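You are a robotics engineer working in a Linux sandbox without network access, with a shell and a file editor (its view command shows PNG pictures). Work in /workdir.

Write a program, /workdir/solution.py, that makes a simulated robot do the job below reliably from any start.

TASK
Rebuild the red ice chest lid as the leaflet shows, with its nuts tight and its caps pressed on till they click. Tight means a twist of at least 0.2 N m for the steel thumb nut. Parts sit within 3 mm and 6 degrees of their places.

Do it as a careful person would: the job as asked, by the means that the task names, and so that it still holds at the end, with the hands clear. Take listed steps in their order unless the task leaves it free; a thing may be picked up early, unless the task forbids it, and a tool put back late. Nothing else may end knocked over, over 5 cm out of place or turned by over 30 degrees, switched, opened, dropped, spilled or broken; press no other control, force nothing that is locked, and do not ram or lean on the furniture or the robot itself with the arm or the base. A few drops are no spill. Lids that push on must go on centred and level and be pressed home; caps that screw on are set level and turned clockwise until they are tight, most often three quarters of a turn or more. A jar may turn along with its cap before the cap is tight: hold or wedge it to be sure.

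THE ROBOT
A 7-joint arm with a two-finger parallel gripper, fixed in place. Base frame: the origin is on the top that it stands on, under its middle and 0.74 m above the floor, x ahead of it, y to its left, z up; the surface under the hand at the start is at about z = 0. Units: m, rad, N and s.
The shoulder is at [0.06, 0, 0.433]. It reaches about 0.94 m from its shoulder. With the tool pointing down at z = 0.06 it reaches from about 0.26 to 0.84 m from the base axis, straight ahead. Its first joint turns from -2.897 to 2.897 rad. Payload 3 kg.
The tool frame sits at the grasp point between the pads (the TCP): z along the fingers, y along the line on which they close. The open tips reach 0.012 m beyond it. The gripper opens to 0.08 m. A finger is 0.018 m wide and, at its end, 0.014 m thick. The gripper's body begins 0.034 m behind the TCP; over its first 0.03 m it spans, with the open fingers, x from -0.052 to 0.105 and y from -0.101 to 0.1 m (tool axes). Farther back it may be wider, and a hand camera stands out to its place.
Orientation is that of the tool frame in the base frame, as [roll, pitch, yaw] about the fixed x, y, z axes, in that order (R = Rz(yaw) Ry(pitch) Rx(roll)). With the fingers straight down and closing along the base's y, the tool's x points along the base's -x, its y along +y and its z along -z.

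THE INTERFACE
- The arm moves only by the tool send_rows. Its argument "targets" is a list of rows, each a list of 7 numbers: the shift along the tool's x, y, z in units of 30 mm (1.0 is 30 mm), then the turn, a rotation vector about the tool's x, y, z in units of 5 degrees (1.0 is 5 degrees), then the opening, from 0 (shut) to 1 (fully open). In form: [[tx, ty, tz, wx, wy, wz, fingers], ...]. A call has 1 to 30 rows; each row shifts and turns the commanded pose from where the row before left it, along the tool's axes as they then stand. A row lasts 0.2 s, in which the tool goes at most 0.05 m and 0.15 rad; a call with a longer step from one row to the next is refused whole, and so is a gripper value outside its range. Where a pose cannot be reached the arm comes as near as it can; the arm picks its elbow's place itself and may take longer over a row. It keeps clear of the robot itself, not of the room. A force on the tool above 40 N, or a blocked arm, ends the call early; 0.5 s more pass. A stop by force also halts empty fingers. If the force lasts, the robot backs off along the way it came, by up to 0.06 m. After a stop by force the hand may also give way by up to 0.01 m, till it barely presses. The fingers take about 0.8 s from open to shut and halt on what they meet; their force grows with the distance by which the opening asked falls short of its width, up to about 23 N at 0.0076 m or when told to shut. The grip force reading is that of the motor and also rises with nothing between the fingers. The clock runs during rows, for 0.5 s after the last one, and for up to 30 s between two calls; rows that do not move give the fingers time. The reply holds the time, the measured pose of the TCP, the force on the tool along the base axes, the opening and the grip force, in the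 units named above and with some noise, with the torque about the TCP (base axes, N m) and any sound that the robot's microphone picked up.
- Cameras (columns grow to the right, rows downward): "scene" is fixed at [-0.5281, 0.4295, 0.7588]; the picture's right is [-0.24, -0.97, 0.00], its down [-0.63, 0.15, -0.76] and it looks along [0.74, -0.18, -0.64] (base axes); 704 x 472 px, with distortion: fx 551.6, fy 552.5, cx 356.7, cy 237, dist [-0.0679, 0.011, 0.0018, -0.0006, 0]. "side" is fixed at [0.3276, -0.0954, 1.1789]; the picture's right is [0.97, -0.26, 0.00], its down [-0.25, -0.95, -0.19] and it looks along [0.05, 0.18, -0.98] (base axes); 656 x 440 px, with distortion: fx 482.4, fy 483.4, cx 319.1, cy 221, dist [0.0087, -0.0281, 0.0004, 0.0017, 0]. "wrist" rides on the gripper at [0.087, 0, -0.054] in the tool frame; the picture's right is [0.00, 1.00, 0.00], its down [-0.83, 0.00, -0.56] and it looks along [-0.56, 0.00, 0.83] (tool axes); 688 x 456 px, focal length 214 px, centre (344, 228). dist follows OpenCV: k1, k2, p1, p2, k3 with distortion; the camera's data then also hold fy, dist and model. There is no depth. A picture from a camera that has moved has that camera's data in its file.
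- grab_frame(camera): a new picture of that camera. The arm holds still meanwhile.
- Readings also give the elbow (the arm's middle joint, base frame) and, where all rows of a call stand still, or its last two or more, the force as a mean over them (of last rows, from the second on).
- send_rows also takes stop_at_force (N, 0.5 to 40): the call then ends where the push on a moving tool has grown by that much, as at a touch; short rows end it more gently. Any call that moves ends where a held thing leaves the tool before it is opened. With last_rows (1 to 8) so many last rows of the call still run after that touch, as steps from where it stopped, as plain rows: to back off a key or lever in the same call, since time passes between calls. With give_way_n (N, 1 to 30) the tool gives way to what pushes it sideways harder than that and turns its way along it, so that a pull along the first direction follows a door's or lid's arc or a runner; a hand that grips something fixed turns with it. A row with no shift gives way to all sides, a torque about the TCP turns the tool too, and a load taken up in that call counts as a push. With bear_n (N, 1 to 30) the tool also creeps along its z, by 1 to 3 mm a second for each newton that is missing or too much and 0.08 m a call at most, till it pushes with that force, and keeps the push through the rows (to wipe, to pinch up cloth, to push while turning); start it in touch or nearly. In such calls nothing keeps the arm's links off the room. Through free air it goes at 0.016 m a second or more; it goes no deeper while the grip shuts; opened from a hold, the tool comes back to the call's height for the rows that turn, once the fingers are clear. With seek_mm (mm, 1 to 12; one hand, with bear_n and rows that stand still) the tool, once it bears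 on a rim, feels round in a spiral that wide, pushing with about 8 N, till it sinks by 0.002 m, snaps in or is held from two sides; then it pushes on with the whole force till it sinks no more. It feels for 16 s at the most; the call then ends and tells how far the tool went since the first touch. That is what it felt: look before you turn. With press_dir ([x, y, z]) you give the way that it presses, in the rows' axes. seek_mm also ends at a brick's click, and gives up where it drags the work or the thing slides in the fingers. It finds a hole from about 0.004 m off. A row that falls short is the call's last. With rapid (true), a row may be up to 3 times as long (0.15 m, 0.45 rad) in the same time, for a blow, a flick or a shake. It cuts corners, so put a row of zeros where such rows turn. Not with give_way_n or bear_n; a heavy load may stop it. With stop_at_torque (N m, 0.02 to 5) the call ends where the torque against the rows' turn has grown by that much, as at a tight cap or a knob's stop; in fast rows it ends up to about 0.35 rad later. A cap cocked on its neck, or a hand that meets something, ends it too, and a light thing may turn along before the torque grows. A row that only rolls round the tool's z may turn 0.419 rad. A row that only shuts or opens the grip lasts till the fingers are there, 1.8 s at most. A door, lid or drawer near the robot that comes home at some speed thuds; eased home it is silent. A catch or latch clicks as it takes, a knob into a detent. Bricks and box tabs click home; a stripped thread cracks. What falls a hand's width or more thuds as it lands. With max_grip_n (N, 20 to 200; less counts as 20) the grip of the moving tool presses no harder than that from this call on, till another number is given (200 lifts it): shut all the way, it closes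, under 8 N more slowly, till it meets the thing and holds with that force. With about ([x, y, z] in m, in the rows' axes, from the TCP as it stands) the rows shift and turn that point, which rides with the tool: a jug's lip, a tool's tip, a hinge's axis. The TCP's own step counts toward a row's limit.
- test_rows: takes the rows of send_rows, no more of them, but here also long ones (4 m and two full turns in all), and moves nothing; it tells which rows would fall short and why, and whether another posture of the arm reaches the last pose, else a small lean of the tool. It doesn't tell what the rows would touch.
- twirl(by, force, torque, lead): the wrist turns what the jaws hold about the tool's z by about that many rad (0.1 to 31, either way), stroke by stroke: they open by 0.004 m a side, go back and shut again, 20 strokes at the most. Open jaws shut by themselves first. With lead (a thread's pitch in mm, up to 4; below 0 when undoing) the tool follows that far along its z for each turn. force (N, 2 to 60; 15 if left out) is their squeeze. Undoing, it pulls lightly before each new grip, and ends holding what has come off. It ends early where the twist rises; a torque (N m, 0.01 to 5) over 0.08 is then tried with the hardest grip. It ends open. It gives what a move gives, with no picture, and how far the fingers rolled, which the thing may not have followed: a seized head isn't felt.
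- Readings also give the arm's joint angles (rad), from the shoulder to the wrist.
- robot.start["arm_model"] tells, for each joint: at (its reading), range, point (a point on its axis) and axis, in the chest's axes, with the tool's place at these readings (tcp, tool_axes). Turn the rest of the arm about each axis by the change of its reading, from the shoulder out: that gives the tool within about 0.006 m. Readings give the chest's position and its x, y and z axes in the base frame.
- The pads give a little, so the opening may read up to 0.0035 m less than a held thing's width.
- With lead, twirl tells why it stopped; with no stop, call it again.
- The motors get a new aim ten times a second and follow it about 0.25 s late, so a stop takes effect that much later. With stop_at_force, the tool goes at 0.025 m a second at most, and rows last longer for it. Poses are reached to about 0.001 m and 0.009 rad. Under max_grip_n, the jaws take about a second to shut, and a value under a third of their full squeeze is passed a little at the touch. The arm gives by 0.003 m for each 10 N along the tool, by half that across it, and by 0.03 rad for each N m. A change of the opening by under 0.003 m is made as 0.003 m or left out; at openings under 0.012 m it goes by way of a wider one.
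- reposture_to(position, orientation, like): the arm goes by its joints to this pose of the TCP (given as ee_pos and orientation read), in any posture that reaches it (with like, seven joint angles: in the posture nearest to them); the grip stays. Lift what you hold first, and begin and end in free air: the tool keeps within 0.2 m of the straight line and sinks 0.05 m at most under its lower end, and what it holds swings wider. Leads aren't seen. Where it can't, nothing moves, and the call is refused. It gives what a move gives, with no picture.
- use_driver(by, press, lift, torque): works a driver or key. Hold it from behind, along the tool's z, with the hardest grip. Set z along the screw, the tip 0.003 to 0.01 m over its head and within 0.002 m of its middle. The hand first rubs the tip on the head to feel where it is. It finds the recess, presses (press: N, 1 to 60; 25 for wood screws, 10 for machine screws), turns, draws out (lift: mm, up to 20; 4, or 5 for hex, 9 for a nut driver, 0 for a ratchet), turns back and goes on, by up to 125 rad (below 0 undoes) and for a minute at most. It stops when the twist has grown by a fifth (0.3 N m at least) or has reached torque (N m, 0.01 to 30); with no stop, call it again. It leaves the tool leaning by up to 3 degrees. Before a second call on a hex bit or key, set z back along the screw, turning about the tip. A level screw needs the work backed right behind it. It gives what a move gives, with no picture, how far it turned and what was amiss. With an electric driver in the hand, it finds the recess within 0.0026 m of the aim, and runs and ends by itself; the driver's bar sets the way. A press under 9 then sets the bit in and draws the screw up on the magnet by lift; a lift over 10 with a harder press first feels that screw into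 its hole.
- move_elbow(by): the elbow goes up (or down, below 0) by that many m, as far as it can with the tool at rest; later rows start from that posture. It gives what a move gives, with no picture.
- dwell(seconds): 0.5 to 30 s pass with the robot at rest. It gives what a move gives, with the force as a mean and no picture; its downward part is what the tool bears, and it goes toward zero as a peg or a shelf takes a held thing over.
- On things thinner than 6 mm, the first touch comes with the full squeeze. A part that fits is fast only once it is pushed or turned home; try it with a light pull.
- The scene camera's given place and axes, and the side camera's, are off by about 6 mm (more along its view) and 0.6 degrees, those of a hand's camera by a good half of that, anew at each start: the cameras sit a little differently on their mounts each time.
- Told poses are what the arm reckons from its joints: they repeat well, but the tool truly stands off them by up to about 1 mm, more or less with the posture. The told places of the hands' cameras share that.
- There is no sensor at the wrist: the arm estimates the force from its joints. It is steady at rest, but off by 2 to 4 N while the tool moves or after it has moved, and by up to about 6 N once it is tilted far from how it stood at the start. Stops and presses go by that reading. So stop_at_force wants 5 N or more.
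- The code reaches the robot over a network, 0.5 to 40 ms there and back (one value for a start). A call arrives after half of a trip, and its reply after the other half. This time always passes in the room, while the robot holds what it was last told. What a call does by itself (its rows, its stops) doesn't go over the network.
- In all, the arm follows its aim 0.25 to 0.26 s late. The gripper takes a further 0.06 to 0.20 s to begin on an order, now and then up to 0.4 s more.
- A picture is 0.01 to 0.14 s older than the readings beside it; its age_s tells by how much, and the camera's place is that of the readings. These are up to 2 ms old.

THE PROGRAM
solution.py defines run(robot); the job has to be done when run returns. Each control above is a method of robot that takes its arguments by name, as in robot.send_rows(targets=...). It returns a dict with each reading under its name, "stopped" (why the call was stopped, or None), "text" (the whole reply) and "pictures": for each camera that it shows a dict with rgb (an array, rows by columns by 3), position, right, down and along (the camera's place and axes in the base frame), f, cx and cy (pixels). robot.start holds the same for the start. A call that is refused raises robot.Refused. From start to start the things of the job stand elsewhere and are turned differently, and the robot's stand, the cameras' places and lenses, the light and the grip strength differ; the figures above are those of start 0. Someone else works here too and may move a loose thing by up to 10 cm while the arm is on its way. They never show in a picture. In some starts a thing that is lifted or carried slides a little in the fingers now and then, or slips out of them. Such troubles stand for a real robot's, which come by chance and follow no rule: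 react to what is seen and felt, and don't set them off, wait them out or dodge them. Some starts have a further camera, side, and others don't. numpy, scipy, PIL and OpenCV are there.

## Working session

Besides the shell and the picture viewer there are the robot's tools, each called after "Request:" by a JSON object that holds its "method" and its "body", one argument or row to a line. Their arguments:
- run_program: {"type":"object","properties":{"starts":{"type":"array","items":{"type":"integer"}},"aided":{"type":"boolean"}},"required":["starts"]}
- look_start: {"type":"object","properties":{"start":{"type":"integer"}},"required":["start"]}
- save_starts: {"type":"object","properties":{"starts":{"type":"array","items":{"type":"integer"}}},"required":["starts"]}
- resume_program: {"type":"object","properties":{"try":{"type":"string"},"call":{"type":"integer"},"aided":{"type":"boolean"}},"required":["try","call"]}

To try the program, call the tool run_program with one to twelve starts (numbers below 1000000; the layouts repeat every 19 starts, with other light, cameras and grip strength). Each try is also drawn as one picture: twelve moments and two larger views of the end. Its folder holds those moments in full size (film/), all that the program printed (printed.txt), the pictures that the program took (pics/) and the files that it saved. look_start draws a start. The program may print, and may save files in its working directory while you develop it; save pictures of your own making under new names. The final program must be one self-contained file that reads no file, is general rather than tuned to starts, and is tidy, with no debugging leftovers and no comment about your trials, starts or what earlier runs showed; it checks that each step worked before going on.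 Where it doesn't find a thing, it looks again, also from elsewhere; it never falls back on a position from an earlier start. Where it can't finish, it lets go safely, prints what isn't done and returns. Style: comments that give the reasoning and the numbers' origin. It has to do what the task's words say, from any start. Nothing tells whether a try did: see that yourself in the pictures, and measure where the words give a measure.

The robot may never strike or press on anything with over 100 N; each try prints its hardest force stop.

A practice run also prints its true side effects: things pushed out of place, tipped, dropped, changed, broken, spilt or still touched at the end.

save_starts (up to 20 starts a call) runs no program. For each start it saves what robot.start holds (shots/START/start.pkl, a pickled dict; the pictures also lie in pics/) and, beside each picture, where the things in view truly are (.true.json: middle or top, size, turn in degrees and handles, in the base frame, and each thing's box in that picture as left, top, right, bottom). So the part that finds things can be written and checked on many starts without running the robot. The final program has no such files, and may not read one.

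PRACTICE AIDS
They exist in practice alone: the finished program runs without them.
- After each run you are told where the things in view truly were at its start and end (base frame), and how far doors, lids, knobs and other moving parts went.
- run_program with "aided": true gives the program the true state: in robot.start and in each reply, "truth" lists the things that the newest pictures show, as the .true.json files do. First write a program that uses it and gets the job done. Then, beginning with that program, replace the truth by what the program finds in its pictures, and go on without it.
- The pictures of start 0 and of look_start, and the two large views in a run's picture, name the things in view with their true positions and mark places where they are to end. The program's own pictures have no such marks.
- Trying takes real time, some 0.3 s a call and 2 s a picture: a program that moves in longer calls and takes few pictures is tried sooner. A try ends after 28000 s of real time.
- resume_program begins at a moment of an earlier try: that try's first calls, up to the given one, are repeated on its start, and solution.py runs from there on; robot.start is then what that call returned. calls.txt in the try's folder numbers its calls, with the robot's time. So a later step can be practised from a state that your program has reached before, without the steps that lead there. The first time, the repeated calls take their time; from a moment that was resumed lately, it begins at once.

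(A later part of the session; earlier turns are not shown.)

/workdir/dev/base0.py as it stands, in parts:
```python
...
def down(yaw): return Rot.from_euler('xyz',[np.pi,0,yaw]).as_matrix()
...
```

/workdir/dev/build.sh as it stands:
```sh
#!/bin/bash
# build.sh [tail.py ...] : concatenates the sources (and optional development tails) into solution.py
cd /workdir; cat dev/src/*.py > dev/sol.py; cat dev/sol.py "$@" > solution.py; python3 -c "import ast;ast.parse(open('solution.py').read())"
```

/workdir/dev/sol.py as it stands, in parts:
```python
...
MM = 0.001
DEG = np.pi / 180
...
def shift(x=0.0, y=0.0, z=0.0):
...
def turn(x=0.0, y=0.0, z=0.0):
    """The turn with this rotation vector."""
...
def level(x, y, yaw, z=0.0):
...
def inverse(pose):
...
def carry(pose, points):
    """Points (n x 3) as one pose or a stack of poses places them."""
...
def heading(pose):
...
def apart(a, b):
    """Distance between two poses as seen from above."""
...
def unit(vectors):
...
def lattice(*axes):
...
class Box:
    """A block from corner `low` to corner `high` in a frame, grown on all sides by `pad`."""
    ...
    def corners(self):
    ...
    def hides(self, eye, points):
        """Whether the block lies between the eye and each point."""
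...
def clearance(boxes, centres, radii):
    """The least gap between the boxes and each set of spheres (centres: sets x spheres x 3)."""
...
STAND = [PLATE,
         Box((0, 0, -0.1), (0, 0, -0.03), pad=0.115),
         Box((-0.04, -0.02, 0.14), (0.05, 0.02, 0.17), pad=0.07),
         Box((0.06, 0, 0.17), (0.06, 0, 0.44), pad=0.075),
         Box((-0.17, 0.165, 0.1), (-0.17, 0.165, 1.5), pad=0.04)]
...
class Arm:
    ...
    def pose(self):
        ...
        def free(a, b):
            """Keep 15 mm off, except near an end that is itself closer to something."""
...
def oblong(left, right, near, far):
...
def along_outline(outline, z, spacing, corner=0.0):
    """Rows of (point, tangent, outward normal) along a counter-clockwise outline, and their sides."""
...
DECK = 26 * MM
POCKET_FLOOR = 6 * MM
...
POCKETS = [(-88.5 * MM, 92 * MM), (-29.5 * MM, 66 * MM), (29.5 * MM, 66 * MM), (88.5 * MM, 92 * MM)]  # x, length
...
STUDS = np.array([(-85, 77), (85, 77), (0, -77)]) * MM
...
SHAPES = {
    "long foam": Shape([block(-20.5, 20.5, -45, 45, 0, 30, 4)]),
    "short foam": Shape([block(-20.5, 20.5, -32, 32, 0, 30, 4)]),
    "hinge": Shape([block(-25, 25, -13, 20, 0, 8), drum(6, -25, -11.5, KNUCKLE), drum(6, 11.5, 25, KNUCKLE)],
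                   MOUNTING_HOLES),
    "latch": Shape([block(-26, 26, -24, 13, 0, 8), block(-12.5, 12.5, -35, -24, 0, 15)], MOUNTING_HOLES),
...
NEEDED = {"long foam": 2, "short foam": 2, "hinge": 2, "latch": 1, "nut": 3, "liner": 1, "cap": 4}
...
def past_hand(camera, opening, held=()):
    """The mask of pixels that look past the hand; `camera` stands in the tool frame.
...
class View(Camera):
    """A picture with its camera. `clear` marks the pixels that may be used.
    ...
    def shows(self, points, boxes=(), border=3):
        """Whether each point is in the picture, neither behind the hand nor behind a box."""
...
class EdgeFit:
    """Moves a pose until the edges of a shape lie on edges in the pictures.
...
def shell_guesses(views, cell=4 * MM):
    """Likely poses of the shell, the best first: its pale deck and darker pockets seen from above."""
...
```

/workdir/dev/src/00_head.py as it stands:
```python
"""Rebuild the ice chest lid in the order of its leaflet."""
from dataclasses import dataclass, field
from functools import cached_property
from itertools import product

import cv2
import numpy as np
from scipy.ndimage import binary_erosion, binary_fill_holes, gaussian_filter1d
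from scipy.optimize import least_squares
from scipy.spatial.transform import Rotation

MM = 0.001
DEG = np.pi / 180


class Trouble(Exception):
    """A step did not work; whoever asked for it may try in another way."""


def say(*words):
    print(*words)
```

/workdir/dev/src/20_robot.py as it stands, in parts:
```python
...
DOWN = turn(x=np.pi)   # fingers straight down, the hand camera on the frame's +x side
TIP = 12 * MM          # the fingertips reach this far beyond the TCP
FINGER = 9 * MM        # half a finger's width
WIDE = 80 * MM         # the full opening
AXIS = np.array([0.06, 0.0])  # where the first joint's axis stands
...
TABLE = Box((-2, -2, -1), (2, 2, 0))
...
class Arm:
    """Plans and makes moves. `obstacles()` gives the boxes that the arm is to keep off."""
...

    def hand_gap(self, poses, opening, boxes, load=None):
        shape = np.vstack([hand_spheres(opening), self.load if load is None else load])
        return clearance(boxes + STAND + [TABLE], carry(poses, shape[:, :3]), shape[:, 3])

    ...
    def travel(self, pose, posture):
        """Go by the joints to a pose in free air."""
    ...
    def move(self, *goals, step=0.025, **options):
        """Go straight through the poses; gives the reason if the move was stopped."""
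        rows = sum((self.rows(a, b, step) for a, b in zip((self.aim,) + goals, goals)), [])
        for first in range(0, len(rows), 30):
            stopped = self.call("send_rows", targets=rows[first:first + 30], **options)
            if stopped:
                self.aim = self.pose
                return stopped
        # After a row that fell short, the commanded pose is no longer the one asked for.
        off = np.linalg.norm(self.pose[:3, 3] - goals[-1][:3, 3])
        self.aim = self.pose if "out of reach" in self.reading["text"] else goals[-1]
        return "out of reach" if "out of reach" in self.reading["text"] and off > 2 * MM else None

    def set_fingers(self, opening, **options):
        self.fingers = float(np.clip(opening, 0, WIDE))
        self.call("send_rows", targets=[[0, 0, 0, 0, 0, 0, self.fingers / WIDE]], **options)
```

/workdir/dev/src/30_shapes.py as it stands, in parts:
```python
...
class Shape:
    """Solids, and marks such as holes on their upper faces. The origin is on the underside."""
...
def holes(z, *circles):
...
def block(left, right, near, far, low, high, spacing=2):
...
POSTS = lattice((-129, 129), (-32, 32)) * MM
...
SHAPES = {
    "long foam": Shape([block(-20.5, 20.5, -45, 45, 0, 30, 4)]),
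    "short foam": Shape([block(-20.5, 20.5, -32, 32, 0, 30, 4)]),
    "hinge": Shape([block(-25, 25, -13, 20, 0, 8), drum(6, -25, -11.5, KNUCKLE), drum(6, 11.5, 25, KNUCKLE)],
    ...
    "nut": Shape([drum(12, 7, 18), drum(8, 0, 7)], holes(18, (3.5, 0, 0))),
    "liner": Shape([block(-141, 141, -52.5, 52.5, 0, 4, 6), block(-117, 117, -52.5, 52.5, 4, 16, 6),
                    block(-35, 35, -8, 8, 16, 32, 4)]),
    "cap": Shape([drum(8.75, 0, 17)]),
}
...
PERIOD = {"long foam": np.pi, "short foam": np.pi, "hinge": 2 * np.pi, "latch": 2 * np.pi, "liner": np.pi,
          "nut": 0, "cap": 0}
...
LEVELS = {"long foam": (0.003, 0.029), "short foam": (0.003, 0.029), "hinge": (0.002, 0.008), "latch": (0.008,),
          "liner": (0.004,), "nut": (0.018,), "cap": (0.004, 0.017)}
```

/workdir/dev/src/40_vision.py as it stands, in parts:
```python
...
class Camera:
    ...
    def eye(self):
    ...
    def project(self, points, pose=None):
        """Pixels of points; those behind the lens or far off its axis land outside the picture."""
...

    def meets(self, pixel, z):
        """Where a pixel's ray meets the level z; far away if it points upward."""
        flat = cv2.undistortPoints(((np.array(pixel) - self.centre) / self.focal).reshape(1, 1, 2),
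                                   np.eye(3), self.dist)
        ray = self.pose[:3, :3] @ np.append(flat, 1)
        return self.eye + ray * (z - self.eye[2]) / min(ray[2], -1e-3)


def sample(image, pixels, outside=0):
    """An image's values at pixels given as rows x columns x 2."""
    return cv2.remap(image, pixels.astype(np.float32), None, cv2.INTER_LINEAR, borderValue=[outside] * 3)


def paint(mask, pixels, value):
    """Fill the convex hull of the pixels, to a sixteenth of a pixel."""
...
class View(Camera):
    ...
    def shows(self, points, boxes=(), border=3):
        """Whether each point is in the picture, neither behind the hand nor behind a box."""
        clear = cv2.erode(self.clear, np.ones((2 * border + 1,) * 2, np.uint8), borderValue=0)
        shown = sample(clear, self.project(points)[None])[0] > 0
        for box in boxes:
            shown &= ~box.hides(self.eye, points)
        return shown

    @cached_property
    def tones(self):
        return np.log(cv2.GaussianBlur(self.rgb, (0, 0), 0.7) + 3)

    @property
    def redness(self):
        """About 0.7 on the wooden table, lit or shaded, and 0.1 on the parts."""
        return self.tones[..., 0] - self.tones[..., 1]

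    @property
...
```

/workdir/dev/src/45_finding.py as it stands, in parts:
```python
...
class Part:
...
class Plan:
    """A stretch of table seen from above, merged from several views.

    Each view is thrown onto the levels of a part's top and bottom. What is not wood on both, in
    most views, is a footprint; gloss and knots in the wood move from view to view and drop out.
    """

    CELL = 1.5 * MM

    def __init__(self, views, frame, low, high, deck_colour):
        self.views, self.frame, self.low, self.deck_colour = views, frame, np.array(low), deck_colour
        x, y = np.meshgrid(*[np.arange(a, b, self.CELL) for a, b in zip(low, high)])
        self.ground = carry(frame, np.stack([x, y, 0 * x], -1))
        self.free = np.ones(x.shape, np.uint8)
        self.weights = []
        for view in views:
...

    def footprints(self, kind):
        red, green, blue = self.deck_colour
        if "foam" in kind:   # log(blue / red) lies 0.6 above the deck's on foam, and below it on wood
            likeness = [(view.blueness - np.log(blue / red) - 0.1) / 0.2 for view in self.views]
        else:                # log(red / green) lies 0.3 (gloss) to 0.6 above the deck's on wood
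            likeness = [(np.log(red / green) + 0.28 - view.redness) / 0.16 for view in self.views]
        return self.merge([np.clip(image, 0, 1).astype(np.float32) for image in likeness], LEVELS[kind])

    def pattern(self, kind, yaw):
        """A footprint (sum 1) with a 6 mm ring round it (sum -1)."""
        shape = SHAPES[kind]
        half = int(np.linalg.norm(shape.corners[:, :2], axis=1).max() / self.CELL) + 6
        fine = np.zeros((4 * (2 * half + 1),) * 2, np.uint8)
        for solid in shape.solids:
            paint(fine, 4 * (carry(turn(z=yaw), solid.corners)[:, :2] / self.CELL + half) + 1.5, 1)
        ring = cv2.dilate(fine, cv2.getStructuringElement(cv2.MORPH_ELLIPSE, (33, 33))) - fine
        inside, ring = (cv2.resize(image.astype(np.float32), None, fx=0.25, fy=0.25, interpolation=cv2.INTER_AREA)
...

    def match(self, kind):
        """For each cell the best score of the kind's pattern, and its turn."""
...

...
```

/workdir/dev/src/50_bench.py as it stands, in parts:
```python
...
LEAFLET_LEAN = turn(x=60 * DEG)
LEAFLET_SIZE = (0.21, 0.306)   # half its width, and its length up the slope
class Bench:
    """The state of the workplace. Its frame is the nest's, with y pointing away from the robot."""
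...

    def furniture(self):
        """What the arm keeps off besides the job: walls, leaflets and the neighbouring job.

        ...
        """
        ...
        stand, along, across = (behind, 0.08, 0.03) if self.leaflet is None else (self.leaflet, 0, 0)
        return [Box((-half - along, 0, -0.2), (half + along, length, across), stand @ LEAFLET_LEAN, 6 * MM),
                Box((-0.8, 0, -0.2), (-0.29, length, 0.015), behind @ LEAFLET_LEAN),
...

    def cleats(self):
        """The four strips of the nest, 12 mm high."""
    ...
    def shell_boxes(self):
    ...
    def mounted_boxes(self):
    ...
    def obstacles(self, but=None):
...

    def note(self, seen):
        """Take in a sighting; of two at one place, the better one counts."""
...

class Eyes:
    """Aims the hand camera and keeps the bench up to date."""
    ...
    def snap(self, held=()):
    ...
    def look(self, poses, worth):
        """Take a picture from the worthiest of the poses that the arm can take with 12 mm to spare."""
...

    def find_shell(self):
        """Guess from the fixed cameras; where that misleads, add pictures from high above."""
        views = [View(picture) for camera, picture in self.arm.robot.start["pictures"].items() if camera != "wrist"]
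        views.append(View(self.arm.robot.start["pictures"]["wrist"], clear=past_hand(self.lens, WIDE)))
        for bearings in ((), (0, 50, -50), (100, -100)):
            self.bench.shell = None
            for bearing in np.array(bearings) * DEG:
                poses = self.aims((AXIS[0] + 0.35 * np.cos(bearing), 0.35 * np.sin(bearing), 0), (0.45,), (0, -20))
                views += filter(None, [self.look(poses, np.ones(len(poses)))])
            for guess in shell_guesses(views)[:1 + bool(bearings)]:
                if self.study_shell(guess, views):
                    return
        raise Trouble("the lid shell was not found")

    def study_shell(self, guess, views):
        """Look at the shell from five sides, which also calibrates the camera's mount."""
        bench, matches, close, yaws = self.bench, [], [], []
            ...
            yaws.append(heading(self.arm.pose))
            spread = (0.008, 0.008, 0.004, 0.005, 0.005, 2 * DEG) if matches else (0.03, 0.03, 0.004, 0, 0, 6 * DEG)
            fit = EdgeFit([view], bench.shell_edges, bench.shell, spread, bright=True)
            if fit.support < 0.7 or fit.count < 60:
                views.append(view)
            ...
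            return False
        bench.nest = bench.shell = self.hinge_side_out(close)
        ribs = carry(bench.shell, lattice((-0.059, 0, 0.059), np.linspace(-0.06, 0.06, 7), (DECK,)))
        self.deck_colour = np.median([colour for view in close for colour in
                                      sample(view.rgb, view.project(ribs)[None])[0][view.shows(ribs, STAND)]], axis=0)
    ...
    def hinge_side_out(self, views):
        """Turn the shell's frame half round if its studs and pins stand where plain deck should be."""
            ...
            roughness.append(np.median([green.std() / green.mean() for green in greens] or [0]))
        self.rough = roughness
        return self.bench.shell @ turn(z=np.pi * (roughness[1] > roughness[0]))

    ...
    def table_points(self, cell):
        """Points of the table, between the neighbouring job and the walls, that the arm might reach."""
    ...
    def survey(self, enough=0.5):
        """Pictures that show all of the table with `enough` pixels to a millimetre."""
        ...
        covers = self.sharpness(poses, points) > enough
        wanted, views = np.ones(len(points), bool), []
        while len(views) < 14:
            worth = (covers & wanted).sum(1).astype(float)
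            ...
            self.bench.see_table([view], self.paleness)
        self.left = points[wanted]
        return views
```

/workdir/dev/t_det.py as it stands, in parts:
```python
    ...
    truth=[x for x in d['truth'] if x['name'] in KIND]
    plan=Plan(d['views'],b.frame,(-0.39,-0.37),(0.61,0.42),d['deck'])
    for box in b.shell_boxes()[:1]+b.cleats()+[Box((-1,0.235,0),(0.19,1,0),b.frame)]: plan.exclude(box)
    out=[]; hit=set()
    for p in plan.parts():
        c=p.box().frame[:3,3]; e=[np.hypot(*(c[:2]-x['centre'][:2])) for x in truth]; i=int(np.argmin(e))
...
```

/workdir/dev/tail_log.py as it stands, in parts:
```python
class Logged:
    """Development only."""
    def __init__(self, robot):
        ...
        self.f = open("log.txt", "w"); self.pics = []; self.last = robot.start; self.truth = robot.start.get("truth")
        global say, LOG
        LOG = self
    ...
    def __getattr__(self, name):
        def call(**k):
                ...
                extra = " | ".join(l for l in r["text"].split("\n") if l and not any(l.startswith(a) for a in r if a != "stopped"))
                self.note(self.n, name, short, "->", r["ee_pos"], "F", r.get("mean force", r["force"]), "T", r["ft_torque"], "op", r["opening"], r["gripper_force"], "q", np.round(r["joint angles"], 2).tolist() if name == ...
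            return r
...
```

```bash
cd /workdir; python3 - <<'E'
p='/workdir/dev/src/30_shapes.py'; s=open(p).read()
a=s.index('    "liner": Shape('); b=s.index('    "cap": Shape')
s=s[:a]+'''    "liner": Shape([block(-141, 141, -47, 47, 0, 4, 6), block(-115.5, 115.5, -52.7, 52.7, 0, 14.6, 6),
                    block(-35, 35, -8.7, 8.7, 14.6, 31, 4)], holes(4, *[(3.8, *post / MM) for post in POSTS])),
    "leaflet": Shape([block(-210, 210, 0, 193, 0, 2, 50)]),   # its foot
'''+s[b:]
s=s.replace('"liner": (0.004,), "nut"','"liner": (0.001, 0.014), "leaflet": (0.002,), "nut"')
s=s.replace("block(-20.5, 20.5, -45, 45, 0, 30, 4)","block(-20.6, 20.6, -44.8, 44.8, 0, 29.3, 4)").replace("block(-20.5, 20.5, -32, 32, 0, 30, 4)","block(-20.6, 20.6, -32, 32, 0, 29.3, 4)")
open(p,'w').write(s)
p='/workdir/dev/src/45_finding.py'; s=open(p).read()
a=s.index("    CELL = 1.5 * MM"); b=s.index("    def footprints")
s=s[:a]+'''    CELL = 2 * MM

    def __init__(self, views, frame, low, high, deck_colour, screens):
        """`screens` are boxes that may stand between the cameras and the table."""
        self.views, self.frame, self.low, self.deck_colour = views, frame, np.array(low), deck_colour
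        x, y = np.meshgrid(*[np.arange(a, b, self.CELL) for a, b in zip(low, high)])
        self.ground = carry(frame, np.stack([x, y, 0 * x], -1))
        self.free = np.ones(x.shape, np.uint8)
        self.masks, self.weights = [view.table_mask(screens) for view in views], []
        for view in views:   # near and steep views count most
            distance = np.linalg.norm(self.ground - view.eye, axis=-1)
            self.weights.append((view.eye[2] / distance ** 2) ** 2 * (distance < 0.55))

    def exclude(self, box):
        paint(self.free, (carry(inverse(self.frame), box.corners())[:, :2] - self.low) / self.CELL, 0)

    def merge(self, images, levels):
        """The weighted mean over the views of the least value on the levels; 0.25 where unseen."""
        total, weight = 0.25e-3, 1e-3
        for view, image, mask, share in zip(self.views, images, self.masks, self.weights):
            pixels = [view.project(self.ground + (0, 0, z)) for z in levels]
            share = share * np.min([sample(mask, place) for place in pixels], 0)
            total = total + share * np.min([sample(image, place) for place in pixels], 0)
            weight = weight + share
        return (total / weight).astype(np.float32)

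'''+s[b:]
s=s.replace("cv2.MORPH_ELLIPSE, (33, 33)","cv2.MORPH_ELLIPSE, (25, 25)")
a=s.index("    def match(self")
s=s[:a]+'''    def match(self, kind, yaws):
        """For each cell the best score of the kind's pattern, and its turn."""
        image = self.footprints(kind) * self.free
        scores = np.array([cv2.filter2D(image, -1, self.pattern(kind, yaw), borderType=cv2.BORDER_REPLICATE)
                           for yaw in yaws])
        return scores.max(0), yaws[scores.argmax(0)]

    def best(self, kind, scores, yaws):
        cell = np.unravel_index((scores * self.free).argmax(), scores.shape)
        x, y = self.low + np.array(cell[::-1]) * self.CELL
        return Part(kind, self.frame @ level(x, y, yaws[cell]), scores[cell] * self.free[cell])

    def parts(self):
        """All that looks like a part. Large ones go first, as a small pattern also fits their corners."""
        found = []
        for rivals in (("liner",), ("long foam", "short foam"), ("hinge", "latch"), ("nut", "cap")):
            step = (3 if rivals == ("liner",) else 7.5) * DEG
            matches = {kind: self.match(kind, np.arange(0, PERIOD[kind] + 0.01, step)) for kind in rivals}
            while True:
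                part = max((self.best(kind, *matches[kind]) for kind in rivals), key=lambda part: part.merit)
                if part.merit < 0.42:   # real parts score 0.55 to 0.9
                    break
                found.append(part)
                self.exclude(part.box(3 * MM))
        return found


'''
open(p,'w').write(s)
p='/workdir/dev/src/40_vision.py'; s=open(p).read()
s=s.replace('''    @cached_property
    def tones''','''    def table_mask(self, screens):
        """The usable pixels whose rays reach the table's level without meeting a box."""
        columns, rows = np.meshgrid(*[np.arange(2, size, 4) for size in self.size])
        ground = self.meets(np.stack([columns, rows], -1), 0)
        hidden = np.any([box.hides(self.eye, ground) for box in screens], 0).astype(np.uint8)
        return self.clear * (cv2.resize(hidden * 255, tuple(self.size.tolist())) < 40)

    @cached_property
    def tones''')
a=s.index("    def meets("); b=s.index("def sample(")
s=s[:a]+'''    def meets(self, pixels, z):
        """Where the pixels' rays meet the level z; far away if they point upward."""
        flat = cv2.undistortPoints(((pixels - self.centre) / self.focal).reshape(-1, 1, 2), np.eye(3), self.dist)
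        rays = np.c_[flat[:, 0], np.ones(len(flat))].reshape(*pixels.shape[:-1], 3) @ self.pose[:3, :3].T
        return self.eye + rays * (z - self.eye[2]) / np.minimum(rays[..., 2:], -1e-3)


'''+s[b:]
open(p,'w').write(s)
p='/workdir/dev/src/50_bench.py'; s=open(p).read()
a=s.index("    def note(self, seen)"); b=s.index("class Eyes:")
s=s[:a]+'''    def find_leaflet(self, views, deck_colour):
        plan = Plan(views, self.frame, (-0.34, 0.16), (0.32, 0.46), deck_colour, STAND)
        scores, yaws = plan.match("leaflet", np.arange(-6, 7) * DEG)
        plan.exclude(Box((-1, 0.275, 0), (1, 1, 0), self.frame))
        found = plan.best("leaflet", scores, yaws)
        if found.merit > 0.3 and apart(found.pose, self.frame @ shift(y=0.236)) < 0.1:
            self.leaflet = found.pose
        return found

    def parts_in(self, views, deck_colour, low=None, high=None):
        """The parts that the views show on the table, or on a stretch of it."""
        right, near, far = self.bounds
        low = np.maximum((-0.39, near), (-1, -1) if low is None else low)
        high = np.minimum((right, far), (1, 1) if high is None else high)
        screens = STAND + self.furniture() + self.shell_boxes()[:1] + self.mounted_boxes()
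        plan = Plan(views, self.frame, low, high, deck_colour, screens)
        for box in self.cleats() + self.shell_boxes()[:1] + self.mounted_boxes():
            plan.exclude(box)
        return plan.parts()


'''+s[b:]
open(p,'w').write(s)
p='/workdir/dev/t_det.py'; s=open(p).read()
a=s.index("    plan=Plan"); b=s.index("    out=[]")
s=s[:a]+'''    f=b.find_leaflet(d['views'],d['deck']); L=[level(*x['centre'][:2],x['yaw']*DEG)@shift(y=-0.0965) for x in d['truth'] if x['name']=='lid leaflet']
    e=inverse(L[0])@f.pose if L else np.eye(4); print(f'leaf {f.merit:.2f}',(e[:2,3]*1e3).round(),round(heading(e)/DEG),end=' ')
'''+s[b:].replace("plan.parts()","b.parts_in(d['views'],d['deck'])")
open(p,'w').write(s)
E
bash dev/build.sh; python3 dev/t_det.py runs/008_start17 runs/010_start*
```

```text
leaf 0.45 [-1. -1.] -1 17 7.4 lin:0.82/2/0 lon:0.89/0/2 sho:0.87/1/1 lon:0.85/1/1 sho:0.84/2/3 hin:0.76/1/5 lat:0.75/2/3 hin:0.74/2/4 nut:0.82/1 nut:0.81/2 cap:0.79/1 nut:0.78/1 cap:0.77/0 cap:0.73/1 cap:0.61/1 []
leaf 0.46 [ 9. -1.] 0 19 6.4 lin:0.76/1/1 sho:0.89/2/1 sho:0.88/1/2 lon:0.87/0/3 lon:0.87/2/4 lat:0.80/1/2 hin:0.77/1/2 hin:0.76/2/5 cap:0.79/0 nut:0.78/1 nut:0.78/0 cap:0.76/2 cap:0.75/1 nut:0.74/1 cap:0.61/2 FALSE-cap:0.43@[-0.36  0.12] []
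leaf 0.42 [-27.   1.] 0 20 6.1 lin:0.81/2/1 sho:0.88/1/1 lon:0.85/2/1 lon:0.85/1/3 sho:0.78/2/3 hin:0.72/1/1 lat:0.71/1/4 hin:0.65/1/2 nut:0.81/1 nut:0.81/1 cap:0.70/2 cap:0.70/1 cap:0.68/2 nut:0.64/2 FALSE-cap:0.56@[0.21 0.25] cap:0.56/2 FALSE-nut:0.43@[0.22 0.41] []
leaf 0.49 [21. -2.] 0 21 5.8 lin:0.75/7/1 lon:0.90/2/0 lon:0.87/2/1 sho:0.85/2/2 sho:0.80/2/3 hin:0.80/2/2 lat:0.78/2/1 nut:0.82/2 nut:0.81/2 cap:0.77/2 nut:0.74/1 cap:0.68/1 cap:0.67/1 cap:0.67/3 FALSE-cap:0.60@[0.3  0.36] FALSE-cap:0.57@[0.31 0.34] ['MISS hinge leaf']
leaf 0.44 [ 3. -1.] 0 22 10.1 lin:0.72/1/0 lon:0.89/2/1 sho:0.86/2/0 sho:0.84/1/3 lon:0.82/2/2 hin:0.78/2/0 lat:0.63/0/4 hin:0.59/1/1 nut:0.69/2 cap:0.67/1 cap:0.66/2 cap:0.65/1 cap:0.63/2 nut:0.62/1 nut:0.54/2 []
leaf 0.61 [ 1. -0.] 0 24 6.5 lin:0.79/2/0 lon:0.88/3/2 lon:0.87/1/4 sho:0.85/2/4 sho:0.83/0/2 hin:0.82/1/2 lat:0.72/2/1 hin:0.67/0/4 cap:0.81/1 nut:0.80/2 nut:0.79/2 nut:0.77/1 cap:0.75/1 cap:0.71/1 cap:0.65/0 []
leaf 0.52 [28. -0.] 0 25 6.0 lin:0.79/1/0 lon:0.89/1/2 sho:0.88/2/1 lon:0.88/1/3 sho:0.83/2/2 lat:0.79/1/3 hin:0.74/1/2 hin:0.69/1/4 FALSE-hinge:0.44@[-0.26  0.24] nut:0.79/1 nut:0.77/2 cap:0.73/1 cap:0.71/1 nut:0.69/1 cap:0.65/0 cap:0.65/1 FALSE-nut:0.58@[-0.27  0.28] FALSE-nut:0.52@[-0.27  0.31] []
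leaf 0.44 [ 0. -2.] 0 26 5.7 lin:0.81/2/1 lon:0.87/0/2 lon:0.86/1/2 sho:0.85/1/3 sho:0.83/0/3 lat:0.83/1/1 hin:0.76/0/4 hin:0.68/3/3 nut:0.80/1 nut:0.79/1 nut:0.79/1 cap:0.71/2 cap:0.70/1 cap:0.63/1 nut!CAP:0.62/4 FALSE-cap:0.42@[ 0.16 -0.05] []
leaf 0.41 [-25.  -4.] 1 27 5.8 lin:0.69/3/1 lon:0.84/1/2 lon:0.83/2/0 sho:0.83/1/2 sho:0.81/2/2 hin:0.76/1/4 hin:0.75/3/2 lat:0.57/2/2 nut:0.81/3 cap:0.77/2 cap:0.76/1 nut:0.76/3 cap:0.67/1 cap:0.59/3 FALSE-cap:0.55@[0.2  0.24] nut:0.54/4 FALSE-cap:0.53@[0.2 0.4] FALSE-cap:0.43@[0.2  0.37] []
```

```bash
cd /workdir; python3 - <<'E'
p='/workdir/dev/src/50_bench.py'; s=open(p).read()
a=s.index("    def find_leaflet("); b=s.index("    def parts_in(")
s=s[:a]+'''    def find_leaflet(self, views, deck_colour):
        """Place the leaflet by its footprint, then more closely by the edges of its white sheet."""
        plan = Plan(views, self.frame, (-0.34, 0.16), (0.32, 0.46), deck_colour, STAND)
        plan.exclude(Box((-1, 0.275, 0), (1, 1, 0), self.frame))
        found = plan.best("leaflet", *plan.match("leaflet", np.arange(-6, 7) * DEG))
        half, length = LEAFLET_SIZE
        rows = along_outline(oblong(-half, half, 0, length), 0, 0.012)[0] @ LEAFLET_LEAN[:3, :3].T
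        rows = rows[rows[:, 0, 2] < 0.12]
        near = [view for view in views if apart(view.pose, found.pose) < 0.5]
        fit = EdgeFit(near, lambda view, pose: rows[view.shows(carry(pose, rows[:, 0]), STAND)],
                      found.pose, (0.04, 0.005, 0, 0, 0, 1.5 * DEG), bright=True)
        if fit.count > 30 and apart(fit.pose, self.frame @ shift(y=0.236)) < 0.1:
            self.leaflet = fit.pose
        found.pose, found.merit = fit.pose, fit.support
        return found

'''+s[b:]
open(p,'w').write(s)
E
bash dev/build.sh; sed -i 's/^    out=\[\]; hit/    if len(sys.argv)>5: print(); continue\n    out=[]; hit/' dev/t_det.py;  python3 dev/t_det.py runs/008_start17 runs/010_start*; sed -i '/len(sys.argv)>5/d' dev/t_det.py
```

```text
leaf 0.28 [  7. -81.] 1 
leaf 0.30 [ -5. -77.] -1 
leaf 0.30 [ 86. -79.] 3 
leaf 0.43 [1. 4.] 1 
leaf 0.19 [  0. -78.] -4 
leaf 0.21 [-14. -71.] 2 
leaf 0.51 [-6.  3.] 0 
leaf 0.53 [2. 2.] 0 
leaf 0.17 [-47. -67.] -8 
```

```bash
cd /workdir; python3 - <<'E'
p='/workdir/dev/src/50_bench.py'; s=open(p).read()
s=s.replace('''        plan.exclude(Box((-1, 0.275, 0), (1, 1, 0), self.frame))
        found = plan.best("leaflet", *plan.match("leaflet", np.arange(-6, 7) * DEG))
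''','''        found = plan.best("leaflet", *plan.match("leaflet", np.arange(-6, 7) * DEG))
''')
open(p,'w').write(s)
E
bash dev/build.sh; sed -i 's/^    out=\[\]; hit/    if len(sys.argv)>5: print(); continue\n    out=[]; hit/' dev/t_det.py;  python3 dev/t_det.py runs/008_start17 runs/010_start*; sed -i '/len(sys.argv)>5/d' dev/t_det.py
```

```text
leaf 0.37 [-6.  4.] 1 
leaf 0.39 [-4.  4.] -1 
leaf 0.43 [-9.  8.] 0 
leaf 0.43 [1. 4.] 1 
leaf 0.53 [-3.  3.] 0 
leaf 0.32 [3. 3.] -1 
leaf 0.42 [-0.  3.] 0 
leaf 0.53 [2. 2.] 0 
leaf 0.46 [-2.  2.] -1 
```

```bash
cd /workdir; cat > dev/src/60_hands.py <<'E'
# ---------------------------------------------------------------------------
# Picking parts up and setting them down.
# ---------------------------------------------------------------------------

@dataclass(eq=False)
class Grip:
    pose: np.ndarray    # the tool in the part's frame
    axis: np.ndarray    # the normal of the gripped faces, in the part's frame
    width: float
    span: float         # the width that the open fingers have to straddle
    price: float        # 0 for the best; under 1 for those from which a part can be mounted


def grip_at(x, y, tips, yaw, width, price, tilt=0, roll=0):
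    """A grip whose lowest fingertip corner is `tips` above the part's underside (mm and degrees)."""
    attitude = turn(z=yaw * DEG) @ DOWN @ turn(y=tilt * DEG) @ turn(x=roll * DEG)
    span = (width + 30 * abs(np.sin(roll * DEG))) * MM
    lowest = carry(attitude, lattice((-FINGER, FINGER), (-span / 2 - 0.02, span / 2 + 0.02), (TIP,)))[:, 2].min()
    price += (1 + abs(tilt) / 40 + abs(roll) / 12) * bool(tilt or roll)
    return Grip(shift(x * MM, y * MM, tips * MM - lowest) @ attitude, turn(z=yaw * DEG)[:3, 1], width * MM, span, price)


def grips_for(kind):
    """Upright grips first. Leaning ones reach beside the stand, the leaflet or at full stretch."""
    tilts, across, along = (0, 15, -15, 30, 43), (90, -90), (0, 180)
    if "foam" in kind:
        # 12 mm of the block between the pads; it will stand 10 mm proud of the deck.
        reach = 20 if kind == "long foam" else 10
        grips = [grip_at(0, y, 12 if tilt else 18, yaw, 41, abs(y) / 60, tilt)
                 for y, yaw, tilt in product((0, -reach, reach), across, tilts)]
        grips += [grip_at(0, y, 2, yaw, 41, abs(y) / 60, tilt, roll)
                  for y, yaw, tilt, roll in product((0, -reach, reach), across, (0, 25), (-15, 15, -25, 25))]
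        if kind == "short foam":
            grips += [grip_at(0, 0, 12 if tilt else 18, yaw, 64, 0.3, tilt) for yaw, tilt in product(along, tilts)]
        return grips
    if kind in ("hinge", "latch"):
        # By the ends of the row of holes, so that a push on the stud cannot tip the plate.
        length, side = (50, 1) if kind == "hinge" else (52, -1)
        grips = [grip_at(0, side * y, 1.5, yaw, length, y / 12, tilt) for y, yaw, tilt in product((1, 9), across, tilts)]
        crosswise = ((0, 3.5, 33), (-18, 9, 44), (18, 9, 44)) if kind == "hinge" else ((0, -11, 48),)
        return grips + [grip_at(x, y, 1.5, yaw, width, 1.5, tilt)
                        for (x, y, width), yaw, tilt in product(crosswise, along, tilts)]
    if kind == "liner":
        return [grip_at(x, 0, 16.5, yaw, 17.4, abs(x) / 30, tilt) for x, yaw, tilt in product((0, -15, 15), along, tilts)]
    # On its stud a nut's top is 11 mm above the latch's hook, round which the fingers have to turn.
    tips, width = (9, 24) if kind == "nut" else (5, 17.5)
    return [grip_at(0, 0, 3 if tilt else tips, yaw, width, 0, tilt) for yaw, tilt in product(range(0, 360, 15), tilts)]


def in_hand(part_pose, tool, grip):
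    """The part's pose in the tool frame once the pads have centred it and lie flat on it."""
    pose = inverse(tool) @ part_pose
    middle, axis = carry(pose, [grip.pose[:3, 3]])[0], pose[:3, :3] @ grip.axis
    swing = np.cross(axis, (0, np.sign(axis[1]), 0))
    swing = unit(swing) * np.arcsin(np.linalg.norm(swing))
    return shift(middle[0], 0, middle[2]) @ turn(*swing) @ shift(*-middle) @ pose


def part_edges(kind, screens=()):
    """For EdgeFit: the edges of a part that show in a view."""
    def edges(view, pose):
        rows = SHAPES[kind].edges(carry(inverse(pose), [view.eye])[0])
        return rows[view.shows(carry(pose, rows[:, 0]), screens)]
    return edges


class Hands:
    """Takes and leaves parts, and knows what is held."""

    HOVER = 0.075   # this far back from a grip, the part is in the middle of the hand's picture
    TOUCH = 6       # N; the force reading wanders by up to 4 N while the arm moves

    def __init__(self, arm, bench, eyes):
        self.arm, self.bench, self.eyes = arm, bench, eyes
        self.held = None     # a Part whose pose is in the tool frame
        self.grip = None
        self.seen_as = None  # its pose as the camera made it out right after the grip

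    def hold(self, part):
        self.held, self.arm.load = part, np.empty((0, 4))
        if part is not None:
            box = part.box()
            axes = [np.linspace(-half, half, 2 + int(half / 0.008)) for half in box.half - 3 * MM]
            centres = carry(box.frame, lattice(*axes))
            self.arm.load = np.c_[centres, np.full(len(centres), 4 * MM)]

    # -- picking --

    def plan_pick(self, part, grips):
        """The cheapest way to one of the grips as (cost, grip, opening, hover pose, posture), or None."""
        boxes, best = self.bench.obstacles(but=part), None
        for level_of_price in sorted({int(grip.price) for grip in grips}):
            for room, penalty in ((14 * MM, 0), (6 * MM, 0.5)):
                for span in {grip.span for grip in grips if int(grip.price) == level_of_price}:
                    some = [grip for grip in grips if int(grip.price) == level_of_price and grip.span == span]
                    opening = min(WIDE, span + room)
                    ways = [[part.pose @ grip.pose @ shift(z=-back) for back in (self.HOVER, 0.03, 0)] for grip in some]
                    postures, costs = self.arm.postures(ways, opening, boxes)
                    gaps = self.arm.hand_gap(np.array(ways)[:, -1], opening, boxes, table=False)
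                    costs += penalty + np.array([grip.price for grip in some]) + 100 * np.maximum(0, 0.008 - gaps)
                    k = costs.argmin()
                    if np.isfinite(costs[k]) and (best is None or costs[k] < best[0]):
                        best = (costs[k], some[k], opening, ways[k][0], postures[k])
                if best:
                    return best
        return None

    def inspect(self, part, view):
        """Measure a part in a close view. Gives whether it is there, and of the kind supposed."""
        fits = {}
        for kind in ("nut", "cap") if part.kind in ("nut", "cap") else (part.kind,):
            spread = (6 * MM, 6 * MM, 0, 0, 0, 0 if not PERIOD[kind] else 3 * DEG if kind == "liner" else 10 * DEG)
            fits[kind] = EdgeFit([view], part_edges(kind, STAND), part.pose, spread)
        kind = max(fits, key=lambda name: fits[name].support)
        fit, expected = fits[kind], part.kind
        note("inspect", part.kind, {k: (round(f.support, 2), f.count) for k, f in fits.items()}, (fit.pose[:2, 3] - part.pose[:2, 3]) / MM)
        if fit.support < 0.45 or fit.count < 15:
            raise Trouble(f"the {part.kind} is not where it was seen")
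        part.kind, part.pose, part.merit = kind, fit.pose, 1.0
        return kind == expected

    def pick(self, part, plan):
        """Look once more from above the part, take it and lift it. Gives whether it is held."""
        arm, (_, grip, opening, hover, posture) = self.arm, plan
        arm.set_fingers(opening)
        arm.travel(hover, posture)
        before = part.pose
        if not self.inspect(part, self.eyes.snap()):
            return False
        goal = part.pose @ grip.pose
        if arm.hand_gap(goal[None], opening, self.bench.obstacles(but=part))[0] < -1.5 * MM:
            return False   # it lies otherwise than was planned for: plan again
        above = goal @ shift(z=-0.025)
        stopped = arm.move(above) or arm.move(goal, stop_at_force=self.TOUCH)
        if stopped and np.linalg.norm(arm.pose[:3, 3] - goal[:3, 3]) > 2 * MM:
            arm.move(arm.aim @ shift(z=-0.05))
            raise Trouble(f"the fingers met something on the way down to the {part.kind}")
        self.squeeze(part.kind, grip)
        if abs(arm.opening + 2 * MM - grip.width) > (6 if "foam" in part.kind else 4) * MM:
            width = arm.opening
            arm.set_fingers(opening)
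            arm.move(arm.aim @ shift(z=-0.05))
            raise Trouble(f"the fingers closed to {width / MM:.0f} mm on the {part.kind}")
        self.bench.loose.remove(part)
        self.grip = grip
        self.hold(Part(part.kind, in_hand(part.pose, arm.pose, grip)))
        self.seen_as = self.fit_held(self.eyes.snap())
        self.carefully(arm.move(shift(z=4 * MM) @ arm.aim, shift(z=4 * MM) @ arm.aim @ shift(z=-0.05)))
        return True

    def squeeze(self, kind, grip):
        """Hard parts get the full grip; foam is only pinched, so that it keeps its shape."""
        self.arm.set_fingers(grip.width - 5 * MM if "foam" in kind else 0)

    def fit_held(self, view):
        """The held part in a view. It can only have slid along the pads or turned between them."""
        tool = self.arm.pose
        spread = (4 * MM, 0.5 * MM, 4 * MM, 0, 8 * DEG, 0)
        fit = EdgeFit([view], part_edges(self.held.kind), tool @ self.held.pose, spread, pivot=tool)
        fit.pose = inverse(tool) @ fit.pose
        note("held", round(fit.support, 2), fit.count, fit.change * fit.spread / MM, fit.doubt / MM)
        return fit

    def carefully(self, stopped):
        if stopped:
            raise Trouble(f"a move with the {self.held.kind} was stopped: {stopped}")

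    # -- setting down --

    def plan_place(self, places, held_pose, opening, height):
        """The cheapest of several poses for the held part as (cost, pose, hover pose, posture), or None."""
        ways = [[shift(z=up) @ place @ inverse(held_pose) for up in (height, 0)] for place in places]
        postures, costs = self.arm.postures(ways, opening, self.bench.obstacles(), load=np.empty((0, 4)))
        k = costs.argmin()
        return (costs[k], places[k], ways[k][0], postures[k]) if np.isfinite(costs[k]) else None

    def let_go(self, room=6 * MM, rise=0.05):
        """Open a little and draw back along the fingers."""
        self.arm.set_fingers(self.grip.width + room)
        self.hold(None)
        self.arm.move(self.arm.aim @ shift(z=-rise))

    def put_aside(self):
        """Set the held part down on the nearest free spot where an upright hand has room for it."""
        arm, bench, kind = self.arm, self.bench, self.held.kind
        shape = SHAPES[kind]
        radius = np.linalg.norm(shape.corners[:, :2], axis=1).max()
        spots = self.eyes.table_points(0.03) * (1, 1, 0)
        room = np.min([box.distance(spots + (0, 0, 0.01)) for box in bench.obstacles()], 0)
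        cramped = np.min([box.distance(spots + (0, 0, 0.08)) for box in bench.furniture() + STAND], 0)
        reach = np.linalg.norm(spots[:, :2] - AXIS, axis=1)
        price = (np.linalg.norm(spots[:, :2] - arm.pose[:2, 3], axis=1) + 10 * np.maximum(0, radius + 0.03 - room)
                 + 10 * np.maximum(0, 0.125 - cramped) + 10 * np.maximum(0, np.abs(reach - 0.48) - 0.18))
        upright = [grip for grip in grips_for(kind) if grip.price < 1]
        for k in [k for k in np.argsort(price) if room[k] > radius + 0.008 and bench.is_bare(spots[k], radius)][:12]:
            places = [level(*spots[k, :2], yaw) for yaw in np.arange(0, 360, 30) * DEG]
            plan = self.plan_place(places, self.held.pose, self.grip.width + 8 * MM, 0.05)
            if plan and self.plan_pick(Part(kind, plan[1]), upright):
                _, place, hover, posture = plan
                arm.travel(hover, posture)
                arm.move(shift(z=-1 * MM) @ place @ inverse(self.held.pose), stop_at_force=self.TOUCH)
                bench.loose.append(Part(kind, place, 1.0))
                return self.let_go(8 * MM)
        raise Trouble(f"no free spot for the {kind}")


E
cat > dev/src/70_job.py <<'E'
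# ---------------------------------------------------------------------------
# The leaflet's steps.
# ---------------------------------------------------------------------------

PLATE_TOP = DECK + 8 * MM    # of a hinge leaf or the latch catch on the deck
FLANGE_TOP = DECK + 4 * MM   # of the liner's ends

# The leaflet's order, with each part's seat in the shell's frame.
STEPS = ([Part("long foam" if length > 0.08 else "short foam", shift(x, 0, POCKET_FLOOR)) for x, length in POCKETS]
         + [Part(kind, shift(*stud, DECK)) for kind, stud in zip(("hinge", "hinge", "latch"), STUDS)]
         + [Part("nut", shift(*stud, PLATE_TOP)) for stud in STUDS]
         + [Part("liner", shift(z=DECK))]
         + [Part("cap", shift(*post, FLANGE_TOP)) for post in POSTS])


def turns_of(kind):
    """The turns about its own axis with which a part fits its seat."""
    return [turn(z=yaw) for yaw in np.arange(0, 2 * np.pi - 0.01, PERIOD[kind] or 15 * DEG)]


class Job:
    def __init__(self, robot):
        self.bench = Bench()
        self.arm = Arm(robot, self.bench.obstacles)
        self.eyes = Eyes(self.arm, self.bench)
        self.hands = Hands(self.arm, self.bench, self.eyes)

    def look_round(self):
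        self.eyes.find_shell()
        views = self.eyes.survey()
        self.bench.find_leaflet(views, self.eyes.deck_colour)
        self.bench.loose = self.bench.parts_in(views, self.eyes.deck_colour)

    def plan_mount(self, seat, held_pose, grip):
        places = [self.bench.shell @ seat.pose @ way for way in turns_of(seat.kind)]
        return self.hands.plan_place(places, held_pose, grip.width + 4 * MM, 0.05)

    def fetch(self, seat):
        """Get a part for the seat into the hand, in a grip from which it can be mounted."""
        hands, grips = self.hands, grips_for(seat.kind)
        upright = [grip for grip in grips if grip.price < 1]
        if PERIOD[seat.kind]:
            upright = [grip for grip in upright if self.plan_mount(seat, inverse(grip.pose), grip)]
        for _ in range(6):
            parts = sorted([part for part in self.bench.loose if part.kind == seat.kind], key=lambda part: -part.merit)
            parts = parts[:NEEDED[seat.kind] - sum(part.kind == seat.kind for part in self.bench.mounted)]
            for choice in (upright, grips):
                plans = [(plan, part) for part in parts if (plan := hands.plan_pick(part, choice))]
                if plans:
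                    break
            if not plans:
                raise Trouble(f"no {seat.kind} can be reached")
            plan, part = min(plans, key=lambda item: item[0][0])
            if hands.pick(part, plan):
                if plan[1] in upright:
                    return
                hands.put_aside()
        raise Trouble(f"the {seat.kind} could not be taken")

    def line_up(self, seat):
        """Bring the held part over its seat and measure both anew. Gives the tool's pose when seated."""
        arm, bench, hands = self.arm, self.bench, self.hands
        plan = self.plan_mount(seat, hands.held.pose, hands.grip)
        if plan is None:
            raise Trouble(f"the {seat.kind}'s seat is out of reach")
        _, place, hover, posture = plan
        place = inverse(bench.shell) @ place
        arm.travel(hover, posture)
        view = self.eyes.snap()
        hands.fit_held(view)
        for solid in SHAPES[seat.kind].solids:
            paint(view.clear, view.project(carry(arm.pose @ hands.held.pose, solid.corners)), 0)
        fit = EdgeFit([view], bench.shell_edges, bench.shell, (1.5 * MM, 1.5 * MM, 1 * MM, 0, 0, 0.5 * DEG), bright=True)
        note("shell", round(fit.support, 2), fit.count, fit.change * fit.spread / MM, fit.doubt / MM)
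        return shift(z=-fit.pose[2, 3]) @ fit.pose @ place @ inverse(hands.held.pose)

    def lower(self, goal, first_touch):
        """Go down from just above the height of the first touch; gives how far above `goal` it ends."""
        arm = self.arm
        above = shift(z=first_touch + 2.5 * MM) @ goal
        arm.move(above, step=0.015)
        note("above", (inverse(above) @ arm.pose)[:3, 3] / MM, Rotation.from_matrix((inverse(above) @ arm.pose)[:3, :3]).as_rotvec() / DEG)
        arm.move(shift(z=-1.5 * MM) @ goal, step=0.003, stop_at_force=Hands.TOUCH)
        note("down", (inverse(goal) @ arm.pose)[:3, 3] / MM, Rotation.from_matrix((inverse(goal) @ arm.pose)[:3, :3]).as_rotvec() / DEG)
        return arm.pose[2, 3] - goal[2, 3]

    def feel_home(self, goal, force):
        self.arm.call("send_rows", targets=[[0] * 6 + [self.arm.fingers / WIDE]] * 5, bear_n=force, seek_mm=3)
        self.arm.aim = self.arm.pose
        return self.arm.pose[2, 3] - goal[2, 3]

    def mount(self, seat):
        arm, hands = self.arm, self.hands
        self.fetch(seat)
        goal = self.line_up(seat)
        if "foam" in seat.kind:
            self.lower(shift(z=4.5 * MM) @ goal, 16 * MM)
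            hands.let_go(4 * MM, 0.02)
            arm.set_fingers(0.012)
            arm.move(shift(z=8 * MM) @ goal, step=0.004, stop_at_force=Hands.TOUCH)
            arm.move(shift(z=0.06) @ goal)
        elif seat.kind in ("hinge", "latch", "liner"):
            if self.lower(goal, 17 * MM) > 1.5 * MM:
                self.feel_home(goal, 10)
            hands.let_go()
        elif seat.kind == "nut":
            self.lower(goal, 9 * MM)
            for _ in range(3):
                arm.call("twirl", by=12.0, force=15, torque=0.3, lead=1.5)
            arm.aim, arm.fingers = arm.pose, arm.opening
            hands.let_go()
        else:
            self.lower(goal, 10 * MM)
            arm.move(shift(z=-4 * MM) @ goal, step=0.002, stop_at_force=25)
            hands.let_go()
        self.bench.mounted.append(seat)
        self.eyes.snap()


E
python3 - <<'E'
p='/workdir/dev/src/20_robot.py'; s=open(p).read()
s=s.replace('''def hand_gap(self, poses, opening, boxes, load=None):''','''def hand_gap(self, poses, opening, boxes, load=None, table=True):''').replace("return clearance(boxes + STAND + [TABLE], carry(poses","return clearance(boxes + STAND + [TABLE] * table, carry(poses")
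s=s.replace('''        self.fingers = float(np.clip(opening, 0, WIDE))
''','''        self.fingers = float(np.clip(opening, 0, WIDE))
''')
open(p,'w').write(s)
p='/workdir/dev/src/50_bench.py'; s=open(p).read()
s=s.replace('''    def furniture(self):''','''    def is_bare(self, point, radius):
        """Whether the table has been seen all round a point."""
        column, row = (carry(inverse(self.frame), [point])[0, :2] - self.LINE[0]) / self.CELL
        side = 2 * int(radius / self.CELL) + 1
        return cv2.getRectSubPix(self.wood.astype(np.float32), (side, side), (column, row)).mean() > 0.6

    def furniture(self):''')
a=s.index("    def find_shell(self):"); b=s.index("    def study_shell(")
s=s[:a]+'''    def find_shell(self):
        """Guess from the first pictures; where that misleads, add some from high above and guess again."""
        pictures = self.arm.robot.start["pictures"]
        views = [View(picture, clear=past_hand(self.lens, WIDE) if camera == "wrist" else None)
                 for camera, picture in pictures.items()]
        inward = np.append(AXIS + unit(self.arm.pose[:2, 3] - AXIS) * 0.33, 0.38)
        for again in range(3):
            for guess in shell_guesses(views)[:1 + again]:
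                if self.study_shell(guess, views):
                    return
            for yaw in np.arange(again * 45, 360, 90) * DEG:
                poses = np.array([shift(*inward) @ turn(z=yaw + more) @ DOWN for more in (0, 0.3, -0.3)])
                views += filter(None, [self.look(poses, np.ones(3))])
        raise Trouble("the lid shell was not found")

'''+s[b:]
a=s.index("            spread = (0.008, 0.008, 0.004"); b=s.index("            if fit.support < 0.7")
s=s[:a]+'''            # Before the first calibration the camera's distance is uncertain too: try three.
            starts = [(0, (8 * MM, 8 * MM, 4 * MM, 0.005, 0.005, 2 * DEG))] if matches else [
                (z, (0.025, 0.025, 4 * MM, 0.005, 0.005, 5 * DEG)) for z in (-7 * MM, 0, 7 * MM)]
            fit = max((EdgeFit([view], bench.shell_edges, shift(z=z) @ bench.shell, spread, bright=True)
                       for z, spread in starts), key=lambda fit: fit.support)
            note("study", round(fit.support, 2), fit.count)
'''+s[b:]
s=s.replace("        bench.nest = bench.shell = self.hinge_side_out(close)\n","        bench.nest = bench.shell = self.hinge_side_out(close)\n        self.views = close\n")
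s=s.replace("wanted, views = np.ones(len(points), bool), []","wanted, views = np.ones(len(points), bool), list(self.views)").replace("while len(views) < 14","while len(views) < 20")
s=s.replace("        self.left = points[wanted]\n","").replace("        self.rough = roughness\n","")
s=s.replace("stand @ LEAFLET_LEAN, 6 * MM","stand @ LEAFLET_LEAN, 8 * MM")
open(p,'w').write(s)
p='/workdir/dev/src/00_head.py'; s=open(p).read()
s=s.replace('''def say(''','''def note(*words):  #DEV
    pass  #DEV


def say(''')
open(p,'w').write(s)
p='/workdir/dev/tail_log.py'; s=open(p).read()
s=s.replace("global say, LOG","global say, LOG, note\n        np.set_printoptions(suppress=True, precision=2, linewidth=200)\n        note = lambda *w: self.note('#', *w)")
s=s.replace('''"STOP " + str(r["stopped"]) if r["stopped"] else "", extra)''','''extra)''')
open(p,'w').write(s)
E
cat > dev/tail_run.py <<'E'
def run(robot):
    import pickle, time, traceback
    robot = Logged(robot); job = Job(robot)
    def dump(name):
        pickle.dump(dict(pics=robot.pics, mount=job.eyes.mount, shell=job.bench.shell, deck=job.eyes.deck_colour, lens=job.eyes.lens.pose), open(name, "wb"))
    try:
        job.look_round()
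        for seat in STEPS:
            note("=====", seat.kind, time.process_time())
            job.mount(seat)
            for t in robot.truth or []:
                c = carry(inverse(job.bench.shell @ seat.pose), [t["centre"]])[0]
                if np.linalg.norm(c) < 0.03 and seat.kind.split()[0] in t["name"]: note("TRUTH", t["name"], c / MM, t["yaw"], t["tilt"], t["foot_top_z"])
    except Trouble as e:
        say("trouble", e)
    finally:
        dump("state.pkl")
E
bash dev/build.sh dev/tail_log.py dev/tail_run.py
```

```text
(no output)
```

Request:
{"method": "run_program", "body": {
  "starts": [17],
  "aided": true
}}

```text
start 17: the program ran to its end; ended at 57 s after 32 calls; force stops 0; side effects: relid foam0 is still touched; picture: runs/011_start17/film.png
truly, at the start (base frame, m): long foam block middle [0.439, -0.49, 0.015], turned -31.0 degrees; short foam block middle [0.423, -0.178, 0.015], turned -1.0 degrees; short foam block middle [0.112, -0.568, 0.015], turned -55.0 degrees; long foam block middle [0.44, -0.371, 0.015], turned -9.0 degrees; lid liner middle [0.293, -0.025, 0.016], turned 0.0 degrees; hinge leaf middle [0.065, -0.368, 0.006], turned -161.0 degrees; hinge leaf middle [0.195, -0.723, 0.006], turned 123.0 degrees; latch catch middle [0.306, -0.535, 0.008], turned 108.0 degrees; steel thumb nut middle [0.54, -0.545, 0.009], turned -131.0 degrees; steel thumb nut middle [0.526, -0.664, 0.009], turned 66.0 degrees; steel thumb nut middle [-0.011, -0.402, 0.009], turned -29.0 degrees; press cap middle [0.396, -0.686, 0.009], turned -70.0 degrees; press cap middle [0.086, -0.302, 0.009], turned -107.0 degrees; press cap middle [0.465, -0.63, 0.009], turned -105.0 degrees; press cap middle [0.418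, -0.639, 0.009], turned 142.0 degrees; lid shell middle [0.26, -0.31, 0.022], turned -90.0 degrees
truly, at the end (base frame, m): long foam block middle [0.44, -0.49, 0.069], turned -30.0 degrees; short foam block middle [0.423, -0.178, 0.015], turned -1.0 degrees; short foam block middle [0.112, -0.568, 0.015], turned -55.0 degrees; long foam block middle [0.44, -0.371, 0.015], turned -9.0 degrees; lid liner middle [0.293, -0.025, 0.016], turned 0.0 degrees; hinge leaf middle [0.065, -0.368, 0.006], turned -161.0 degrees; hinge leaf middle [0.195, -0.723, 0.006], turned 123.0 degrees; latch catch middle [0.306, -0.535, 0.008], turned 108.0 degrees; steel thumb nut middle [0.54, -0.545, 0.009], turned -131.0 degrees; steel thumb nut middle [0.526, -0.664, 0.009], turned 66.0 degrees; steel thumb nut middle [-0.011, -0.402, 0.009], turned -29.0 degrees; press cap middle [0.396, -0.686, 0.009], turned -70.0 degrees; press cap middle [0.086, -0.302, 0.009], turned -107.0 degrees; press cap middle [0.465, -0.63, 0.009], turned -105.0 degrees; press cap middle [0.418, -0.639, 0.009], turned 142.0 degrees; lid leaflet middle [0.594, -0.288, 0.133], turned -90.0 degrees
trouble no free spot for the long foam
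```

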